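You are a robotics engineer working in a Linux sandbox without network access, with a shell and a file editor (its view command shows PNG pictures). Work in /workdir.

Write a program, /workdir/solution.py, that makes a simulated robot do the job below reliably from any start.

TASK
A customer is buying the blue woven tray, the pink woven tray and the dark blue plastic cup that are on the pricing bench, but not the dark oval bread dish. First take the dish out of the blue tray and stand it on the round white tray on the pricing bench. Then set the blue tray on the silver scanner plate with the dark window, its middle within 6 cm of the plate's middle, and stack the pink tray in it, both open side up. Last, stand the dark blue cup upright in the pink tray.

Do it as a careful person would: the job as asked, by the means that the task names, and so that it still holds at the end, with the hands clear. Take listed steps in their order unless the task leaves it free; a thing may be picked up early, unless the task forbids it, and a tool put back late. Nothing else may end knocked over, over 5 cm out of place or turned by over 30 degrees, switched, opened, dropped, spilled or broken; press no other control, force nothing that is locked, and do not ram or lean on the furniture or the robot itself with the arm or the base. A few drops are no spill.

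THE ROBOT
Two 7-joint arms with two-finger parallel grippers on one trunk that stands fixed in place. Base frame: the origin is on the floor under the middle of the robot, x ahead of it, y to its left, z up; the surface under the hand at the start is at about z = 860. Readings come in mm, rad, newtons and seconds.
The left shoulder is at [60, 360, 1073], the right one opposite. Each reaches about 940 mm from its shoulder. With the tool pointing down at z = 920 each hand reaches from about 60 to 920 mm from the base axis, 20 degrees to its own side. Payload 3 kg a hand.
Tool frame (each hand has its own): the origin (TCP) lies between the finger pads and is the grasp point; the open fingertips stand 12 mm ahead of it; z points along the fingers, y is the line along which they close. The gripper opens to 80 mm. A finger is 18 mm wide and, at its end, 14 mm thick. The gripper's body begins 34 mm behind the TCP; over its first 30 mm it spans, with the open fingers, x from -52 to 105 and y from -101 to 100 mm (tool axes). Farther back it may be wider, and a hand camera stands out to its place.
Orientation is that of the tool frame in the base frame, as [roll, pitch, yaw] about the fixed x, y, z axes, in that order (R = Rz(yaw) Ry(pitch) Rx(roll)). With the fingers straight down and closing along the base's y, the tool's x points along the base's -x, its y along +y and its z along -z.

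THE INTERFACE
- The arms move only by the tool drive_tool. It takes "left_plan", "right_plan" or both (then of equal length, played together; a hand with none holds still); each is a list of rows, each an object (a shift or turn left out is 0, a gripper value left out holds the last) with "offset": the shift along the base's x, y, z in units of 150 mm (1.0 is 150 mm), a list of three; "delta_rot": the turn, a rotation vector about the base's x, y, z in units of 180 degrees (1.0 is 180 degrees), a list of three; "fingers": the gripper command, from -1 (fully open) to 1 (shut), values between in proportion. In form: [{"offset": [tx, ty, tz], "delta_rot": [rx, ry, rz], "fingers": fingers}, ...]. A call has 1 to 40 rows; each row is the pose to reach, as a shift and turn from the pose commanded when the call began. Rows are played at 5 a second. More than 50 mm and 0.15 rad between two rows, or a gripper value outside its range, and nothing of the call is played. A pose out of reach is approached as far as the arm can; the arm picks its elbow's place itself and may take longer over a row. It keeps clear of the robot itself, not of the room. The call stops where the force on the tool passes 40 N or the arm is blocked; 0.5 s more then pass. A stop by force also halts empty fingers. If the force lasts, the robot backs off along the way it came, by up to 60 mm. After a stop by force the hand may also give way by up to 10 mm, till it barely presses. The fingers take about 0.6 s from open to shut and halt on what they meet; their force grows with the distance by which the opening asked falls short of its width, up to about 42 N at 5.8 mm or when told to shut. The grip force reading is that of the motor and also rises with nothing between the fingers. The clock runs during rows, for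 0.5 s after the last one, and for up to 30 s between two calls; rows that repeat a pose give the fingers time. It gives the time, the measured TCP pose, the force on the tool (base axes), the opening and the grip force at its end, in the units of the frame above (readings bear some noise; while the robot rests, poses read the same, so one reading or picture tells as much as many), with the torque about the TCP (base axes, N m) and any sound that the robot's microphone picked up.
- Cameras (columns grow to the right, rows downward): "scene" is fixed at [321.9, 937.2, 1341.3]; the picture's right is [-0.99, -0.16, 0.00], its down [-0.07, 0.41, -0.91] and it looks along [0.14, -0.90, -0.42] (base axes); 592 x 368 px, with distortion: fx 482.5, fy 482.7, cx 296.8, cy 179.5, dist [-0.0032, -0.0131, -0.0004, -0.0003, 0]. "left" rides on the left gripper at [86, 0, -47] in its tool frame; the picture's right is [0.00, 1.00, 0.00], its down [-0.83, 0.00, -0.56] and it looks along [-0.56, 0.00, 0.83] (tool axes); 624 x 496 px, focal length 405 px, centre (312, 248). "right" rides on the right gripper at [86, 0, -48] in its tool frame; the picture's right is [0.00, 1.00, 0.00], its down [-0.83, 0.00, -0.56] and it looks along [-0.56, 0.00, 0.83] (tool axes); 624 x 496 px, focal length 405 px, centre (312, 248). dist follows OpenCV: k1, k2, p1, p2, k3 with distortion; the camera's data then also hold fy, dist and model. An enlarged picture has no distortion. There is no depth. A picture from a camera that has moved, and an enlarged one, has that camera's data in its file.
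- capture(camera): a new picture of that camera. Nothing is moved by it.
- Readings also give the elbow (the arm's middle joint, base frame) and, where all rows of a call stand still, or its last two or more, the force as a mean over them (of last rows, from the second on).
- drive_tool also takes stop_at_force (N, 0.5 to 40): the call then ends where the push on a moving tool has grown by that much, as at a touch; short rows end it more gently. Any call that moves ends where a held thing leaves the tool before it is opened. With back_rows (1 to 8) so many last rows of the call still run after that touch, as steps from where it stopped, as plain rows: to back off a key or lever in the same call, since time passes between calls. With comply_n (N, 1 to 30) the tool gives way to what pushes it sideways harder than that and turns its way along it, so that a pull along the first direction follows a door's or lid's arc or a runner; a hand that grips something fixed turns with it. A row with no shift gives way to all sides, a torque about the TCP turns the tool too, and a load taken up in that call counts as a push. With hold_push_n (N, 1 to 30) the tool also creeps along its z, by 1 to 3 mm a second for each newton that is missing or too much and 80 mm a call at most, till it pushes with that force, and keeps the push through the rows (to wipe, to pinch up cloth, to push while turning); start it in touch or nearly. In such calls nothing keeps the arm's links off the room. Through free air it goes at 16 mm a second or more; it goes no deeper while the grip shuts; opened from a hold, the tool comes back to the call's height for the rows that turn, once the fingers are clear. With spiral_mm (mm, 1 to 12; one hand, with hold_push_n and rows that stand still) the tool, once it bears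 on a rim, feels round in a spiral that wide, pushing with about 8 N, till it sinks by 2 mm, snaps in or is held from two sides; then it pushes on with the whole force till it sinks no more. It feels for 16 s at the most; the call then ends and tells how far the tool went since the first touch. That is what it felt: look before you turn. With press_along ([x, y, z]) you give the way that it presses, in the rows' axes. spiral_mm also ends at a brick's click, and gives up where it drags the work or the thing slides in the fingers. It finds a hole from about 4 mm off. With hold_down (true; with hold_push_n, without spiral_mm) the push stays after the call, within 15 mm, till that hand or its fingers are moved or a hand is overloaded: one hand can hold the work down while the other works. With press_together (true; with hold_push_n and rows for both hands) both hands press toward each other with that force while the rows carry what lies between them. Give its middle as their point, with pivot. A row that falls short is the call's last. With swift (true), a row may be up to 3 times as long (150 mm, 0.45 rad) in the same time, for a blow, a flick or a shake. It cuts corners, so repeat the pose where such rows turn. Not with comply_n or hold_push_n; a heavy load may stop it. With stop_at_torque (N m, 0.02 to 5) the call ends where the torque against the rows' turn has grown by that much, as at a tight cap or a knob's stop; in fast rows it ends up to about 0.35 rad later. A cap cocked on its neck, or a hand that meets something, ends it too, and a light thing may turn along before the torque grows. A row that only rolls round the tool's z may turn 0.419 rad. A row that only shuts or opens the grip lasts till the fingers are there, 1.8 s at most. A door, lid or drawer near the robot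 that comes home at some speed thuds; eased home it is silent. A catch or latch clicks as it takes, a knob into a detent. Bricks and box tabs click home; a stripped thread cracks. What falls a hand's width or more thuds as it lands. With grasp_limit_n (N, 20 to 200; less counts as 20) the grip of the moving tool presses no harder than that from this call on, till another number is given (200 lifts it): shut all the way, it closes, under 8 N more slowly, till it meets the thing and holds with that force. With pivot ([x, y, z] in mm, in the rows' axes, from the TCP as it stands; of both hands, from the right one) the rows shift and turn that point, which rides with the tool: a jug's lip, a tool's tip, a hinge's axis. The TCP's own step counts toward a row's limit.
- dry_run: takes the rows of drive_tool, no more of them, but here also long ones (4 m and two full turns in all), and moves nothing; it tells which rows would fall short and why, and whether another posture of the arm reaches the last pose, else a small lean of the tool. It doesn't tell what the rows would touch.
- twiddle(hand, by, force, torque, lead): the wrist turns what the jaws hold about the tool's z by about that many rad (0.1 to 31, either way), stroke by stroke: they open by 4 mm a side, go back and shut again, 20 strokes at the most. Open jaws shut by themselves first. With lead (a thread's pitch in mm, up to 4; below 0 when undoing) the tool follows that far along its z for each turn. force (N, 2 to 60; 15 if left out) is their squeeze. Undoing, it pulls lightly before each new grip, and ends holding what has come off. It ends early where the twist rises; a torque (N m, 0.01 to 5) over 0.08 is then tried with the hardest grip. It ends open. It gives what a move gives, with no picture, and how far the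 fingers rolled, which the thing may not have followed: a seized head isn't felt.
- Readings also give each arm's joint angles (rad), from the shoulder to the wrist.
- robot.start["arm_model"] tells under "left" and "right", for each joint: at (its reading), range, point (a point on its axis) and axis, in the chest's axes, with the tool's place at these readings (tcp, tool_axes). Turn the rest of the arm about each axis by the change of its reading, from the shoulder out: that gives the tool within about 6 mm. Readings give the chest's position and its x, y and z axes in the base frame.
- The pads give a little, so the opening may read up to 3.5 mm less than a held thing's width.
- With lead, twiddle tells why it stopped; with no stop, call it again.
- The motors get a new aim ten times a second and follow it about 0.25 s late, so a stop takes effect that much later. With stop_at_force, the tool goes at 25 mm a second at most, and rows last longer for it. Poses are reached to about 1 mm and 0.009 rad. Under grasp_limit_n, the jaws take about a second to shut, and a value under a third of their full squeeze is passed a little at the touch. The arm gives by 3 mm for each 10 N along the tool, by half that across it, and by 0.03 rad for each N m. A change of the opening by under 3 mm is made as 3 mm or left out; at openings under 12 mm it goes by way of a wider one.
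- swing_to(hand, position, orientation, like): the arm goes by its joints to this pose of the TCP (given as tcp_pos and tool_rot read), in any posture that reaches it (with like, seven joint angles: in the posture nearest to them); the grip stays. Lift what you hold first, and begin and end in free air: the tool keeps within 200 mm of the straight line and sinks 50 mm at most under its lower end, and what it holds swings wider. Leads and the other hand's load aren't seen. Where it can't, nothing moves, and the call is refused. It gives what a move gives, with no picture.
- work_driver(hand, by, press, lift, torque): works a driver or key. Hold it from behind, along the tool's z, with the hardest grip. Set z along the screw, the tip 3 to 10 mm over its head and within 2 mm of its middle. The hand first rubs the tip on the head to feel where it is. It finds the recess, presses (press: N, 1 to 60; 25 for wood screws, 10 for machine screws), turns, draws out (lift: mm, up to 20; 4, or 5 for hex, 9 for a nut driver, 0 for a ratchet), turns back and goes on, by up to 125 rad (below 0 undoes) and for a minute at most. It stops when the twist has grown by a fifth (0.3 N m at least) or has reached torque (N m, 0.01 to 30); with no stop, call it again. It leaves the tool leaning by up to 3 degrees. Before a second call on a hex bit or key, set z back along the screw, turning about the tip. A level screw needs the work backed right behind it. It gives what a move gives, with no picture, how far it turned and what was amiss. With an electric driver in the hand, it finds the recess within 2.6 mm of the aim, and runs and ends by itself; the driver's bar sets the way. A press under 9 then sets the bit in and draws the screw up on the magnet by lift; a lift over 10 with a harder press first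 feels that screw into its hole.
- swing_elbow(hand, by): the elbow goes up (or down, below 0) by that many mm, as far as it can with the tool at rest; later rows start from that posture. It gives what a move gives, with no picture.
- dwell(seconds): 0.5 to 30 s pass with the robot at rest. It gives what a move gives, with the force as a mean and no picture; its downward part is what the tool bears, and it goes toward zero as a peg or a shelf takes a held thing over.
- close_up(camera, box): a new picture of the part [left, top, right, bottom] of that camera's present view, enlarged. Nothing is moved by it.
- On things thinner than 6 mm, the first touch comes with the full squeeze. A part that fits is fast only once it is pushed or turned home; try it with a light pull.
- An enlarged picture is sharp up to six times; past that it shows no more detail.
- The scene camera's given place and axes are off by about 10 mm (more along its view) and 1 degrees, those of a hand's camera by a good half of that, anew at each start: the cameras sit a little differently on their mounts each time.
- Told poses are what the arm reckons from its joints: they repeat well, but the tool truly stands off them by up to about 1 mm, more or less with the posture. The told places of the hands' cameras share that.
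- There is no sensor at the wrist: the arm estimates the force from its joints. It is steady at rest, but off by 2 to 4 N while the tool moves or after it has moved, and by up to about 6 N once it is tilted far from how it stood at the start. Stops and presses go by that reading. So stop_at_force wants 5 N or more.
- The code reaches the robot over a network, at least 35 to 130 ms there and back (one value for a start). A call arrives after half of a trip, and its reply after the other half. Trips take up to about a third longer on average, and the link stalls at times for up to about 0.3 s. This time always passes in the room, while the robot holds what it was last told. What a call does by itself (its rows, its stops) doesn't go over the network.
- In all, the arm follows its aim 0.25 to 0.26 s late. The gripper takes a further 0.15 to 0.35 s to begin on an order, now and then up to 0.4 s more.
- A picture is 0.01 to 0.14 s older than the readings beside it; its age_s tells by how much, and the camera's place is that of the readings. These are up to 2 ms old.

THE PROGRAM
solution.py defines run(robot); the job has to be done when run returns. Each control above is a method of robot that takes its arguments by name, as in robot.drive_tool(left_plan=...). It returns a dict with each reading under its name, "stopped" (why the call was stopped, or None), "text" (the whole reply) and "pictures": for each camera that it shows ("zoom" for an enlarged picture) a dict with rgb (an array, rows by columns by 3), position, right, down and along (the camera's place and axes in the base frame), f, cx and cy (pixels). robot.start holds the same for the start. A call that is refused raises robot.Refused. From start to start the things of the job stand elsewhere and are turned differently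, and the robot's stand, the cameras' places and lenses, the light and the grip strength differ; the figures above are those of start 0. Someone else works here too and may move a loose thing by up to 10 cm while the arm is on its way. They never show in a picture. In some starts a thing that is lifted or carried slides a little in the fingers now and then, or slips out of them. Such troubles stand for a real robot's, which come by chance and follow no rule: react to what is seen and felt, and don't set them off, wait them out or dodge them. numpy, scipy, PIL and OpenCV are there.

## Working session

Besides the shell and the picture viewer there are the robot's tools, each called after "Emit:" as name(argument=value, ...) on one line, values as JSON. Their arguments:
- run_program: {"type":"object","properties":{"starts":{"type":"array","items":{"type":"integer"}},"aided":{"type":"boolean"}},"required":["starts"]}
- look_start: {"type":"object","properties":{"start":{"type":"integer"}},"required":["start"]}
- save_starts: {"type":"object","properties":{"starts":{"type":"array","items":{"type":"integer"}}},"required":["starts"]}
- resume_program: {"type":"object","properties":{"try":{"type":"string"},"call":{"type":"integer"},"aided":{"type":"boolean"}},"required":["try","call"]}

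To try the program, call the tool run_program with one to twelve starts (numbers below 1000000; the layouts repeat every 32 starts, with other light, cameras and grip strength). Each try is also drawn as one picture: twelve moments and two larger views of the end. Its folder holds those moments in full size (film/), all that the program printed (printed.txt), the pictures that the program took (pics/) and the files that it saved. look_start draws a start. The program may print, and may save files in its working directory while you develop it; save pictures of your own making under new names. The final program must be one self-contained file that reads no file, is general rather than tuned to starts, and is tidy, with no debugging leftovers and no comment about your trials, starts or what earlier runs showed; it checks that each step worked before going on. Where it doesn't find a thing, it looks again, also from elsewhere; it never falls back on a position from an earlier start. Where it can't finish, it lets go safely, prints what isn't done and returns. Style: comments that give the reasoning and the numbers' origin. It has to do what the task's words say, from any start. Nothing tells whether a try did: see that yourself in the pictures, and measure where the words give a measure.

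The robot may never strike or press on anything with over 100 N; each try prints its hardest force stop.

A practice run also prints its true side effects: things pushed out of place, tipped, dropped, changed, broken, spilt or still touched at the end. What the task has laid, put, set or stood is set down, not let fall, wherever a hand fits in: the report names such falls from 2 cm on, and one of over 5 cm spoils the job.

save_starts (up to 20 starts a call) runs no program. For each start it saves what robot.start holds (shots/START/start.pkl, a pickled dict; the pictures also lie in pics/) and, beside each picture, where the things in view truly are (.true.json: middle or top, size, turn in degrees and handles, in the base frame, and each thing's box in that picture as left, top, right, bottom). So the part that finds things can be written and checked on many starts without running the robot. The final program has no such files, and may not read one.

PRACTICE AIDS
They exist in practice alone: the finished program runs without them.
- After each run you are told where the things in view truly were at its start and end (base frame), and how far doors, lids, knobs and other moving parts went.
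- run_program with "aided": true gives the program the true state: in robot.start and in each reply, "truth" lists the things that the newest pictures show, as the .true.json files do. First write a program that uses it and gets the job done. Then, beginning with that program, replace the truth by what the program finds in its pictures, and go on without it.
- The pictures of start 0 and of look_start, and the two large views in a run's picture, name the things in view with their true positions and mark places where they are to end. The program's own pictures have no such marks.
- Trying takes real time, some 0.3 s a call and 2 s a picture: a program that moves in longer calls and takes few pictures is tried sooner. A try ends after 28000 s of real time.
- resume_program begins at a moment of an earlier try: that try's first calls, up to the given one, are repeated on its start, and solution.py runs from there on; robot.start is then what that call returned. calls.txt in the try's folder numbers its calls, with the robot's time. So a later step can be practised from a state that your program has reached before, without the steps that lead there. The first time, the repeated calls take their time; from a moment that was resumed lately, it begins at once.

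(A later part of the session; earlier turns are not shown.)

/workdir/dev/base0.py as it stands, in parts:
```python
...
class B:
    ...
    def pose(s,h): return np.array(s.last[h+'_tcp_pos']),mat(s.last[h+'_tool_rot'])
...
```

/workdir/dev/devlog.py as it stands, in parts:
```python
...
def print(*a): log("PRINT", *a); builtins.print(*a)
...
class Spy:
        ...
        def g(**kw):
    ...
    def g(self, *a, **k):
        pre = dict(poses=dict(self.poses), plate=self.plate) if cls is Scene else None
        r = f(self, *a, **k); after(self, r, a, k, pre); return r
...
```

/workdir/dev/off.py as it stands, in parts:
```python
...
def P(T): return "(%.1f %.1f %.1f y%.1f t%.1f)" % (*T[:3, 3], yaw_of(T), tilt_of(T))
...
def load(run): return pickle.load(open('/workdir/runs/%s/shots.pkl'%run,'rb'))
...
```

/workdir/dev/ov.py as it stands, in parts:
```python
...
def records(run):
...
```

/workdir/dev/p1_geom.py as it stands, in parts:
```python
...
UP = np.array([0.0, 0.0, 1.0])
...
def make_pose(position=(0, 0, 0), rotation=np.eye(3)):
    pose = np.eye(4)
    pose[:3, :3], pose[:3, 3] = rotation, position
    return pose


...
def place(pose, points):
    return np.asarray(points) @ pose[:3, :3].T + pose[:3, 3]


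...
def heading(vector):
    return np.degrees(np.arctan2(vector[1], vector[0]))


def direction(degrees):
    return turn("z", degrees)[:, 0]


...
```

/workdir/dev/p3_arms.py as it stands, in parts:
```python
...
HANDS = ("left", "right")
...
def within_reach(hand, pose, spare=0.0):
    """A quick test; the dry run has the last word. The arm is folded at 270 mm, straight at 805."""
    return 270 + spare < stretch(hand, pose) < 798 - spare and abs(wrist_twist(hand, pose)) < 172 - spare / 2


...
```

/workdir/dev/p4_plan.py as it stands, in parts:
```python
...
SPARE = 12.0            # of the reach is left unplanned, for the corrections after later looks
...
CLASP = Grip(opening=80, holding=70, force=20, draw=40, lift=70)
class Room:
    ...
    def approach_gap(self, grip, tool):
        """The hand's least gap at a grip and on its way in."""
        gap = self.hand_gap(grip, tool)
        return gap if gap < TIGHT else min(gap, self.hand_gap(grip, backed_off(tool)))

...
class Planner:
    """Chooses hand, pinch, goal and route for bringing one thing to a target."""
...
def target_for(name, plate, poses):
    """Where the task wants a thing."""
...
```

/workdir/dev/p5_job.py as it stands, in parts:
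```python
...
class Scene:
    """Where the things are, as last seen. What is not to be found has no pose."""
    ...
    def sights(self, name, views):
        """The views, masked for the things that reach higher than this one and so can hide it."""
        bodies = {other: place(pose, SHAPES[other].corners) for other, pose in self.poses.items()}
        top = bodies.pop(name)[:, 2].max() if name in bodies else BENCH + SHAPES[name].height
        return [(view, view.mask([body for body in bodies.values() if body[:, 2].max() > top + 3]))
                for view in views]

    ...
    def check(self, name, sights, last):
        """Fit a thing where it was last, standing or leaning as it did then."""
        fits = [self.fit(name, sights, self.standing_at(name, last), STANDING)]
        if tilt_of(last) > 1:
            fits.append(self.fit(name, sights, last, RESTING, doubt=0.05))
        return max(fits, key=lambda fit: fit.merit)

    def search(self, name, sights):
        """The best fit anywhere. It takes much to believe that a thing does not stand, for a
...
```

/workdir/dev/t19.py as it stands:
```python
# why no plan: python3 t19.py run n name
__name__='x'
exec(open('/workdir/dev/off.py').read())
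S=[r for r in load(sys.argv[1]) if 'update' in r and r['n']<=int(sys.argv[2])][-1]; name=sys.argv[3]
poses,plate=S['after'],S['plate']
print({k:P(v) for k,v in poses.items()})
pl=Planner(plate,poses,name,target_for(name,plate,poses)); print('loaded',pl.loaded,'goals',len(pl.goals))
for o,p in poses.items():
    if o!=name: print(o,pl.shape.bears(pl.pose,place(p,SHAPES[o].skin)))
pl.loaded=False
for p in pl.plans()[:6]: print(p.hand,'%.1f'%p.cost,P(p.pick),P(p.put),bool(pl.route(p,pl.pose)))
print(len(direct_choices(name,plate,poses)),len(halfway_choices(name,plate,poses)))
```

View /workdir/runs/024_start221/film.png

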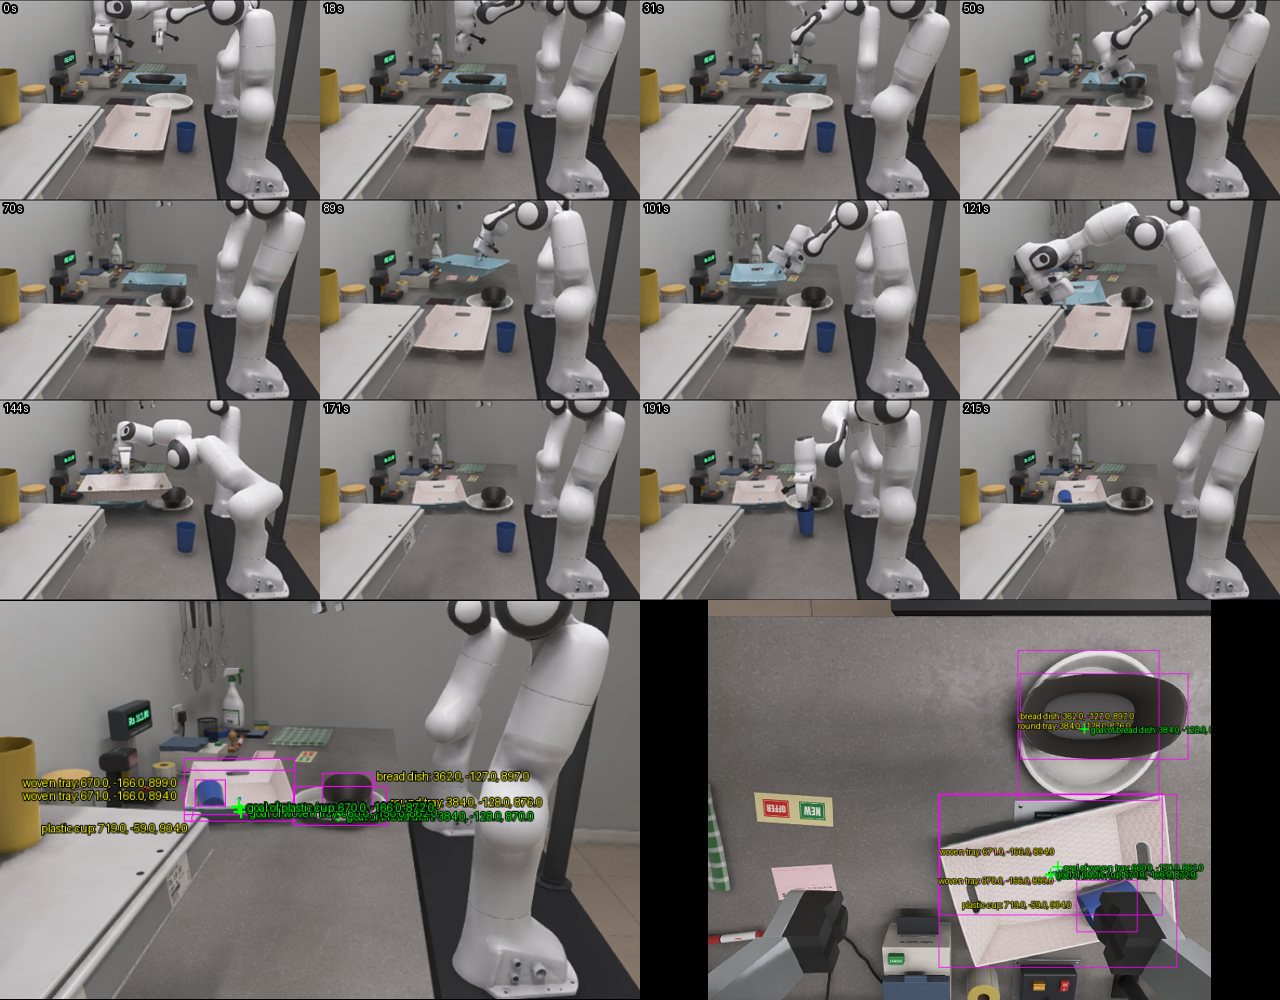

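```bash
cd /workdir/dev; python t19.py 024_start221 200 cup; cat t21.py; cat ../runs/024_start30/out.txt | cut -c1-250 | grep -n -B8 -A3 "no longer" | head -80
```

```text
{'cup': '(700.3 -15.4 897.9 y24.6 t86.2)', 'dish': '(361.2 -127.0 863.0 y90.1 t0.0)', 'pink': '(669.2 -165.4 867.0 y-74.9 t0.0)', 'blue': '(673.7 -164.5 862.0 y-74.7 t0.0)', 'round': '(382.8 -128.3 860.0 y0.0 t0.0)'}
loaded False goals 300
dish False
pink False
blue False
round False
0 0
# lying-cup planning statistics
__name__='x'
exec(open('/workdir/dev/t5.py').read())
rng=np.random.default_rng(int(sys.argv[1]))
for k in range(int(sys.argv[2])):
    T=layout(int(rng.integers(32)))
    if len(T)<6: continue
    plate=T.pop('plate'); T['dish']=target_for('dish',plate,T).goals[0][1]
    T['blue']=Planner(plate,T,'blue',target_for('blue',plate,T)).plans()[0].goal; T['pink']=T['blue']@level_pose(0,0,5,0)
    sc=Scene(plate); sc.poses=T; inside=k%2
    at=T['pink']@level_pose(rng.uniform(-90,90),rng.uniform(-55,55),0,rng.uniform(0,360)) if inside else level_pose(rng.uniform(350,800),rng.uniform(200,500),0,rng.uniform(0,360))
    T['cup']=sc.cup_lying_at(at); t=time.time(); msg='NONE'; pl=Planner(plate,T,'cup',target_for('cup',plate,T)); msg+=str([int(pl.room.approach_gap(CLASP,T['cup']@h)) for _,h in clasps(pl.shape,T['cup'])])+str(place(np.linalg.inv(T['pink']),place(T['cup'],87*UP)).round())
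    for ch in (direct_choices,halfway_choices):
        O=sorted(ch('cup',plate,T),key=lambda o:o[0])
        o=next((o for o in O if o[1].route(o[2],T['cup'])),None)
        if o: p=o[2]; msg='%s %d %s c%.1f pick %s put %s'%(ch.__name__[:4],len(O),p.hand,p.cost,P(p.pick),P(p.put)); break
    print('in ' if inside else 'out',P(T['cup']),msg,'%.0fs'%(time.time()-t))
108-PLAN cup right c1.6 pick (274.8 89.0 934.0 y170.0 t174.5) goal (739.3 -148.1 871.0 y-0.0 t0.0) put (733.5 -180.9 943.0 y170.0 t174.5) 
109-  #117 t161.7 r n13 [273.1, 82.3, 1119.7] F [-1.1, -1.2, -1.0] op 79.6 0.0 
110-  #118 t163.1 r n4 [273.5, 82.3, 1004.1] F [0.6, 0.6, -0.3] op 43.6 0.1 
111- see#120 round 356,-131,860 y-0 t0 [0.61 0.85] | pink 739,-147,867 y90 t0 [1.00 1.00] | dish 354,-138,863 y91 t0 [0.92 0.85] | cup 341,106,860 y0 t0 [0.75 0.63]
112-    true cup 343,106,860 y-92 t0 | cup 366,100,860 y-92 t0
113-  #121 t165.1 r n3 [273.5, 82.3, 1004.2] F [0.5, 0.5, -0.3] op 43.6 0.1 
114-  #122 t166.5 r n4 [272.6, 75.1, 1073.7] F [-0.1, -0.1, -1.6] op 43.6 0.0 
115-  #123 t167.7 r n3 [272.4, 75.3, 1120.1] F [-0.4, 1.1, -0.6] op 43.6 0.1 
116:PRINT Setback: the dark blue cup is no longer where it was.
117- see#126 round 357,-131,860 y-0 t0 [0.56 1.00] | pink 739,-148,867 y90 t0 [0.75 1.00] | dish 354,-131,863 y90 t0 [1.00 0.72] | cup 377,96,860 y0 t0 [1.00 1.00]
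118-    true cup 377,97,860 y-91 t0
119-PLAN cup right c1.5 pick (371.2 63.6 934.0 y-10.0 t174.5) goal (739.3 -148.0 871.0 y0.0 t0.0) put (733.6 -180.8 943.0 y-10.0 t174.5) 
--
122- see#131 pink 740,-148,867 y90 t0 [1.00 1.00] | cup 378,97,860 y0 t0 [0.89 1.00]
123-    true 
124-  #132 t181.8 r n2 [371.5, 59.7, 983.7] F [-1.4, 0.2, -0.4] op 43.6 0.1 
125- see#134 pink 740,-147,867 y90 t0 [0.80 1.00] | dish 941,-174,861 y78 t7 [0.65 0.60] | cup 378,97,860 y0 t0 [0.88 1.00]
126-    true 
127-  #135 t183.6 r n3 [371.5, 59.6, 983.8] F [-1.5, 0.4, -0.4] op 43.6 0.0 
128-  #136 t185.0 r n4 [370.0, 52.6, 1053.3] F [-0.6, 1.0, -2.3] op 43.6 0.0 
129-  #137 t186.2 r n3 [370.6, 52.7, 1120.3] F [-0.3, 1.7, -1.4] op 43.6 0.1 
130:PRINT Setback: the bread dish is no longer where it was.
131- see#140 round 356,-131,860 y-0 t0 [0.60 1.00] | pink 739,-148,867 y90 t0 [0.75 1.00] | dish 354,-130,863 y90 t0 [1.00 0.74] | cup 377,96,860 y0 t0 [1.00 1.00]
132-    true 
133-PLAN cup right c1.5 pick (382.7 63.6 934.0 y-170.0 t174.5) goal (739.3 -147.9 871.0 y-0.0 t0.0) put (745.1 -180.6 943.0 y-170.0 t174.5) 
134-  #142 t196.3 r n12 [384.0, 57.1, 1120.2] F [-1.1, 0.0, -0.8] op 79.6 0.0 
135-  #143 t197.7 r n4 [383.9, 56.7, 1003.6] F [-0.8, 1.0, -1.2] op 43.6 0.0 
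136- see#145 round 356,-130,860 y-0 t0 [0.32 0.95] | pink 740,-147,867 y90 t0 [0.80 1.00] | dish 939,-174,861 y77 t8 [0.64 0.64] | cup 377,97,860 y0 t0 [0.90 0.98]
137-    true 
138-  #146 t199.4 r n3 [383.9, 56.7, 1003.8] F [-0.8, 1.0, -1.1] op 43.6 0.1 
139-  #147 t200.8 r n4 [384.9, 49.6, 1073.6] F [-1.1, -1.2, -1.1] op 43.6 0.1 
140-  #148 t201.9 r n3 [384.7, 49.8, 1120.6] F [0.6, -1.2, -2.6] op 43.6 0.1 
141:PRINT Setback: the bread dish is no longer where it was.
142- see#151 round 356,-131,860 y-0 t0 [0.67 1.00] | pink 739,-148,867 y90 t0 [0.75 1.00] | dish 351,-131,868 y90 t8 [1.00 0.87] | cup 377,96,860 y0 t0 [1.00 1.00]
143-    true 
144-PLAN dish right c0.3 pick (413.9 -129.3 919.7 y-90.2 t143.3) goal (354.4 -131.0 863.0 y90.1 t0.0) put (414.4 -130.9 920.0 y-89.9 t150.0) 
```

```bash
cd /workdir/runs; for d in */; do d=${d%/}; if [ -f $d/out.txt ] && ! grep -q "DROP\|def _drop\|drop.py" $d/solution.py; then n=$(grep -c "held thing left" $d/out.txt); echo "$d $n $(grep -h 'slipped\|slid down\|should hold' $d/printed.txt | tr '\n' ' ' | cut -c1-200)"; fi; done | awk '{c++; if (NF>2 || $2>0) print} END {print c}'; cat ../dev/drop.py; cat ../dev/build.sh
```

```text
009_start20 1 
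011_start5 1 Setback: the pink tray slipped out of the fingers. 
014_start14 0 Setback: the dark blue cup is not where the fingers should hold it. Setback: the dark blue cup is not where the fingers should hold it. Setback: the dark blue cup is not where the fingers should hold 
014_start23 1 
014_start24 1 Setback: the blue tray slipped out of the fingers. 
017_start23 1 Setback: the dark blue cup slipped out of the fingers. Setback: the dark blue cup has slid down to the fingertips. 
017_start29 1 Setback: the blue tray slipped out of the fingers. 
024_start215 1 Setback: the dark blue cup slipped out of the fingers. 
024_start218 1 Setback: the pink tray slipped out of the fingers. 
024_start221 1 Setback: the dark blue cup slipped out of the fingers. 
72


# ======== dev: forced drops
import random
_rnd = random.Random(_time.time())
DROPS = {n: _rnd.uniform(.45, .99) if n == "cup" else _rnd.random() ** 1.5 for n in STEPS if _rnd.random() < DROP_P.get(n, 0)}
_carry = Job.carry
def _dropping(self, plan, route):
    if plan.name in DROPS and len(route) > 8:
        k = int(DROPS.pop(plan.name) * len(route)) + 1
        if not _carry(self, plan, route[:k]): return False
        print("FORCED DROP", plan.name, k, len(route), P(self.arms.aim[plan.hand] @ np.linalg.inv(plan.held)))
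        self.arms.set_fingers(plan.hand, 30); self.arms.play({plan.hand: [self.arms.aim[plan.hand]] * 3}); self.arms.set_fingers(plan.hand, 0)
        route = route[k - 1:]
    return _carry(self, plan, route)
Job.carry = _dropping
#!/bin/bash
# ./build.sh [dev ["{'cup':1}"]]
cd /workdir/dev
cat p1_geom.py p2_vision.py p3_arms.py p4_plan.py p5_job.py > ../solution.py
[ "$1" = dev ] && cat devlog.py >> ../solution.py
[ -n "$2" ] && { echo "DROP_P = $2" >> ../solution.py; cat drop.py >> ../solution.py; }
python3 -m py_compile ../solution.py && wc -l ../solution.py
```

```bash
cd /workdir/dev; cp -r . /tmp/dev_bak_$(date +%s) 2>/dev/null; cat > t22.py <<'EOF'
# clasp gaps with rolls: python3 t22.py run n
__name__='x'
exec(open('/workdir/dev/off.py').read())
S=[r for r in load(sys.argv[1]) if 'update' in r and r['n']<=int(sys.argv[2])][-1]
poses,plate=S['after'],S['plate']
print({k:P(v) for k,v in poses.items()})
pl=Planner(plate,poses,'cup',target_for('cup',plate,poses)); pose=poses['cup']
inv=np.linalg.inv(poses['pink']); print('foot',place(inv,place(pose,0*UP)),'mouth',place(inv,place(pose,99*UP)))
for lean in (5,15,25,35,45):
  row=[]
  for roll in (-35,-28,-20,-10,0,10,20,28,35):
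    top=direction(heading(pose[2,:3])+roll); g=[]
    for side in (1,-1):
        z, y = -(top * np.cos(np.radians(lean)) + UP * np.sin(np.radians(lean))), side * np.cross(UP, top)
        tool=pose@make_pose((99.5 - 13) * UP - 8 * z, np.c_[np.cross(y, z), y, z])
        g.append('%2.0f%s'%(pl.room.approach_gap(CLASP,tool),''.join(h[0] if within_reach(h,tool,SPARE) else '.' for h in HANDS)))
    row.append('/'.join(g))
  print(lean,' '.join(row))
EOF
python t22.py 024_start221 200; grep -h "see#" ../runs/020_start114/out.txt | tail -2 | cut -c1-250; python t22.py 020_start114 999;  python t22.py 020_start115 $(grep -h "see#" ../runs/020_start115/out.txt | grep "t8[0-9]" | head -1 | sed 's/ see#\([0-9]*\).*/\1/'); for s in 112 113 116 117; do grep -h -A3 "FORCED" ../runs/020_start$s/out.txt | head -1; grep -h -A12 FORCED ../runs/020_start$s/out.txt | grep "see#" | head -1 | cut -c1-220; done
```

```text
{'cup': '(700.3 -15.4 897.9 y24.6 t86.2)', 'dish': '(361.2 -127.0 863.0 y90.1 t0.0)', 'pink': '(669.2 -165.4 867.0 y-74.9 t0.0)', 'blue': '(673.7 -164.5 862.0 y-74.7 t0.0)', 'round': '(382.8 -128.3 860.0 y0.0 t0.0)'}
foot [-136.74   69.17   30.89] mouth [-39.24  85.04  37.45]
5  0../ 0..  0../ 0..  0../ 0..  1.r/ 1.r  1.r/ 1.r  1.r/ 1.r  2lr/ 2lr  3lr/ 3lr  3lr/ 3lr
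15  0../ 0..  0../ 0..  0../ 0..  1.r/ 1.r  1.r/ 1.r  2.r/ 2.r  2.r/ 2.r  3.r/ 3.r  2.r/ 2.r
25  0../ 0..  0../ 0..  0../ 0..  0.r/ 0.r  1.r/ 1.r  0.r/ 0.r  1.r/ 1.r  3.r/ 3.r  2.r/ 1.r
35  0../-6..  0../ 0..  0../ 0..  0.r/ 0.r  1.r/ 1.r  1.r/ 2.r  1.r/ 2.r  2.r/ 2.r  1.r/-6.r
45 -6../-16..  0../-6..  0../ 0..  0.r/ 0.r  0.r/ 0.r  0.r/ 2.r  1.r/ 2.r  0.r/-6.r -6.r/-16.r
 see#155 round 468,2,860 y0 t0 [0.73 1.00] | pink 796,0,867 y90 t0 [0.79 1.00] | dish 462,2,863 y90 t0 [1.00 0.72] | cup 786,73,899 y76 t85 [0.75 1.00]
 see#158 round 468,2,860 y0 t0 [0.73 1.00] | pink 796,0,867 y90 t0 [0.79 1.00] | dish 462,2,863 y90 t0 [1.00 0.74] | cup 786,73,899 y76 t85 [0.75 1.00]
{'cup': '(737.1 82.6 899.2 y76.3 t84.7)', 'dish': '(461.8 1.9 863.0 y89.9 t0.0)', 'pink': '(796.1 0.4 867.0 y90.1 t0.0)', 'blue': '(796.8 -0.2 862.0 y90.0 t0.0)', 'round': '(467.6 1.6 860.0 y0.0 t0.0)'}
foot [82.39 58.83 32.23] mouth [ 62.86 -37.79  41.36]
5  1../ 1..  1../ 1..  7../ 9.. 17../22.. 22../22.. 22../22.. 18../18.. 12../12..  6../ 6..
15  1../ 0..  1../ 2..  2../12..  2../22..  3../22..  5../22..  5../17..  4../11..  3../ 6..
25  1../ 0..  1../ 2..  1../ 4..  0../14..  1../22..  1../22..  1../16..  0../ 9..  1../ 2..
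35  0../-1..  0../ 0..  0../ 0..  1../ 6..  0../ 0..  1../ 0..  1../ 5..  1../ 5..  1../-1..
45 -1../-10..  0../-0..  0../ 0..  0../ 0..  0../ 0..  0../ 0..  0../ 0..  0../-0.. -1../-10..
{'cup': '(519.2 189.9 884.8 y65.7 t83.8)', 'dish': '(387.6 -115.8 863.0 y90.2 t0.0)', 'pink': '(724.6 -84.9 867.0 y96.9 t0.0)', 'blue': '(724.7 -84.6 862.0 y-83.1 t0.0)', 'round': '(406.6 -116.9 860.0 y-0.0 t0.0)'}
foot [297.51 170.92  17.78] mouth [346.12 256.49  28.52]
5 -0lr/-0lr  5lr/ 5lr 12lr/12lr 21lr/21lr 22lr/22lr 21lr/21lr 12lr/12lr  5l./ 5l. -0l./-0l.
15 -1lr/-1lr  4lr/ 4lr 11lr/11lr 20lr/20lr 22lr/22lr 20lr/20lr 11lr/11lr  4l./ 4l. -1l./-1l.
25 -2lr/-3lr  3lr/ 3lr 10lr/10lr 18lr/18lr 22lr/22lr 18lr/18lr 10lr/10lr  3lr/ 3lr -2l./-3l.
35 -6lr/-12lr  2lr/-2lr  8lr/ 8lr 17lr/17lr 20lr/22lr 17lr/17lr  8lr/ 8lr  2lr/-2lr -6l./-12l.
45 -13.r/-22.r -5.r/-12.r -4.r/ 0.r -2.r/16.r  1.r/22.r -2.r/16.r -4.r/ 0.r -5lr/-12lr -13lr/-22lr
PRINT FORCED DROP cup 22 29 (633.7 65.7 971.5 y0.0 t0.0)
 see#153 round 400,-49,860 y-0 t0 [0.72 1.00] | pink 711,-48,867 y90 t0 [0.77 1.00] | dish 383,-48,863 y90 t0 [1.00 0.80] | cup 704,22,871 y0 t0 [0.53 0.91]
PRINT FORCED DROP cup 27 29 (726.2 -24.7 914.5 y13.7 t0.0)
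 see#144 round 440,35,860 y0 t0 [0.80 0.99] | pink 774,-48,867 y105 t0 [0.79 1.00] | dish 430,34,863 y90 t0 [0.72 0.79] | cup 730,-16,871 y-0 t0 [1.00 0.99]
PRINT FORCED DROP cup 18 26 (628.9 -66.4 971.5 y-0.0 t0.0)
 see#153 round 429,-157,860 y-0 t0 [0.71 1.00] | pink 761,-150,867 y90 t0 [0.78 0.97] | dish 419,-156,863 y90 t0 [1.00 0.75] | cup 583,48,889 y54 t85 [1.00 0.96]
PRINT FORCED DROP cup 14 17 (726.9 -109.6 914.6 y0.4 t0.0)
 see#147 round 428,-147,860 y0 t0 [0.74 1.00] | pink 766,-151,867 y-89 t0 [0.78 1.00] | dish 419,-146,863 y90 t0 [1.00 0.81] | cup 726,-110,871 y-0 t0 [0.86 0.99]
```

```bash
cd /workdir/dev; cat t13.py off.py ov.py | head -80; python ov.py 024_start30 134
```

```text
# replay every update of the given runs from its recorded "before" state; print where the result differs, and supports
__name__='x'
exec(open('/workdir/dev/ov.py').read())
import glob
sup={n:[] for n in SHAPES}
for d in sorted(sum((glob.glob('/workdir/runs/%s*'%a) for a in sys.argv[1:]),[])):
    run=os.path.basename(d)
    if not os.path.exists(d+'/shots.pkl'): continue
    for r,views in records(run):
        if 'update' not in r or r['n']>130: continue
        sc=Scene(r['plate']); sc.poses=dict(r['before'])
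        doubt=sc.update(views,held=r['held'])
        msg=[]
        for n in SHAPES:
            a,b=sc.poses.get(n),r['after'].get(n)
            if (a is None)!=(b is None) or (a is not None and np.linalg.norm(a[:3,3]-b[:3,3])>2.5): msg.append('%s now %s was %s'%(n,a is not None and P(a),b is not None and P(b)))
            if a is not None and n!=r['held']:
                f=fit_outline(sc.sights(n,views),SHAPES[n],a,STANDING*1e-2)
                if f.shown>.3: sup[n].append(f.support)
        if msg or doubt: print(run,r['n'],doubt or '',*msg)
for n,v in sup.items(): print(n,len(v),np.percentile(v,[0,2,10,50]))
# offline helpers: rebuild masked views from a run's shots.pkl
import os,pickle,time,sys
_d=os.path.dirname(os.path.abspath(__file__)) if '__file__' in globals() else '/workdir/dev'
for _p in ('p1_geom.py','p2_vision.py','p3_arms.py','p4_plan.py','p5_job.py'):
    if os.path.exists('/workdir/dev/'+_p): exec(compile(open('/workdir/dev/'+_p).read(),'/workdir/dev/'+_p,'exec'))
np.set_printoptions(precision=2,suppress=True,linewidth=200)
def P(T): return "(%.1f %.1f %.1f y%.1f t%.1f)" % (*T[:3, 3], yaw_of(T), tilt_of(T))
class _Fake:
    def __init__(s,shot): s.start=shot['read']; s.shot=shot
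    def capture(s,camera): return {'pictures':{camera:s.shot['pic']}}
def view_of(shot,mount=np.zeros(6)):
    a=Arms(_Fake(shot)); a.mount[shot['cam']]=mount
    return a.look(shot['cam'])
def load(run): return pickle.load(open('/workdir/runs/%s/shots.pkl'%run,'rb'))
def truth_poses(truth):
    out={}
    for t in truth:
        n=t['name']
        if n=='scanner plate': out['plate']=level_pose(*t['top'],0)
        elif n=='bread dish': out['dish']=level_pose(*t['centre'][:2],t['foot_top_z'][0],t['yaw'])
        elif n=='round tray': out['round']=level_pose(*t['centre'][:2],t['foot_top_z'][0],0)
        elif n=='plastic cup': out['cup']=level_pose(*t['centre'][:2],t['foot_top_z'][0],0)
        elif n=='woven tray': out['blue' if t['centre'][1]<-200 else 'pink']=level_pose(*t['centre'][:2],t['foot_top_z'][0],t['yaw']+90)
    return out
# overlay: python3 ov.py run n [n...]  (n = call number of the update)
exec(open('/workdir/dev/off.py').read())
def records(run):
    S=load(run); shots=[s for s in S if 'pic' in s]
    def views(rec,key):
        out=[]
        for T in rec[key]:
            s=[s for s in shots if s['n']<=rec['n'] and np.allclose(s['pic']['position'],T[:3,3],atol=1e-6)][-1]
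            v=view_of(s,rec['mount'][s['cam']]); v.shot=s; out.append(v)
        return out
    return [(r,views(r,'update' if 'update' in r else 'grip')) for r in S if 'pic' not in r]
def overlay(v,poses,plate,k=2):
    im=cv2.resize(v.shot['pic']['rgb'][...,::-1],None,fx=k,fy=k,interpolation=cv2.INTER_CUBIC)
    sc=Scene(plate); sc.poses=dict(poses)
    cs,_=cv2.findContours(v.covered,cv2.RETR_LIST,cv2.CHAIN_APPROX_SIMPLE); cv2.drawContours(im,[c*k for c in cs],-1,(0,255,255),1)
    for n,p in poses.items():
        _,m=sc.sights(n,[v])[0]
        pts,px,nm,_=outline_pixels(v,m,SHAPES[n],p)
        if len(px)<3: continue
        ms,st=match_edges(v,SHAPES[n],px,nm,3)
        for q,a,b in zip(px,ms,st): cv2.circle(im,tuple(int(round(x)) for x in (q+.5)*k-.5),1,(0,255,0) if b and abs(a)<1.7 else (0,0,255),-1)
    return im
if __name__=='__main__':
    R=records(sys.argv[1]); ims=[]
    for n in map(int,sys.argv[2:]):
        r,vs=[x for x in R if x[0]['n']==n and 'update' in x[0]][-1]
        ims.append(np.hstack([cv2.resize(overlay(v,{**r['before'],**r['after']},r['plate']),None,fx=.75,fy=.75,interpolation=cv2.INTER_AREA) for v in vs[-2:]]))
    cv2.imwrite('/workdir/view/ov.png',np.vstack(ims))
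```

View /workdir/view/ov.png

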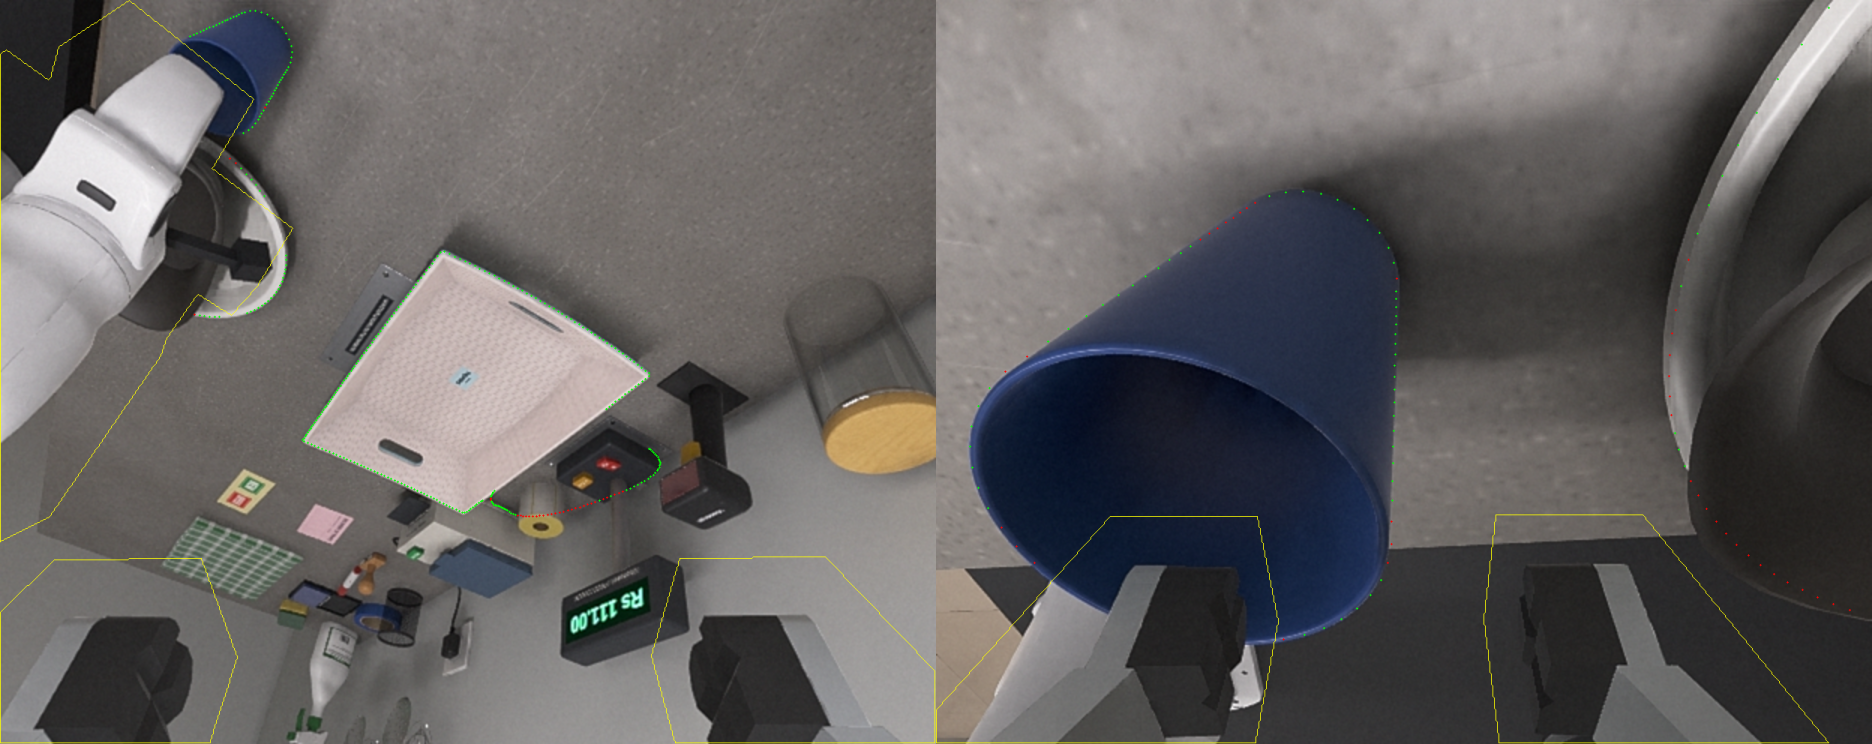

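```bash
cd /workdir/dev; cat > t23.py <<'EOF'
__name__='x'
exec(open('/workdir/dev/ov.py').read())
R=records(sys.argv[1]); name=sys.argv[2]
for n in map(int,sys.argv[3:]):
    r,vs=[x for x in R if x[0]['n']==n and 'update' in x[0]][-1]
    sc=Scene(r['plate']); sc.poses=dict(r['before']); s=sc.sights(name,vs)
    f=sc.check(name,s,sc.poses[name]); o=sc.search(name,s)
    print(n,'check',P(f.pose),'%.2f %.2f'%(f.shown,f.support),'search',P(o.pose),'%.2f %.2f %.2f'%(o.shown,o.support,o.doubt))
EOF
python t23.py 024_start30 dish 131 134 145
```

```text
131 check (354.8 -130.3 863.0 y90.0 t0.0) 0.29 0.60 search (944.6 -38.8 860.0 y90.0 t0.0) 0.71 0.33 0.10
134 check (355.5 -130.5 863.0 y89.5 t0.0) 0.24 0.74 search (937.0 -172.1 860.5 y78.4 t6.9) 0.65 0.60 0.25
145 check (355.0 -129.9 863.0 y90.1 t0.0) 0.23 0.74 search (934.5 -172.2 860.6 y76.8 t8.5) 0.64 0.64 0.25
```

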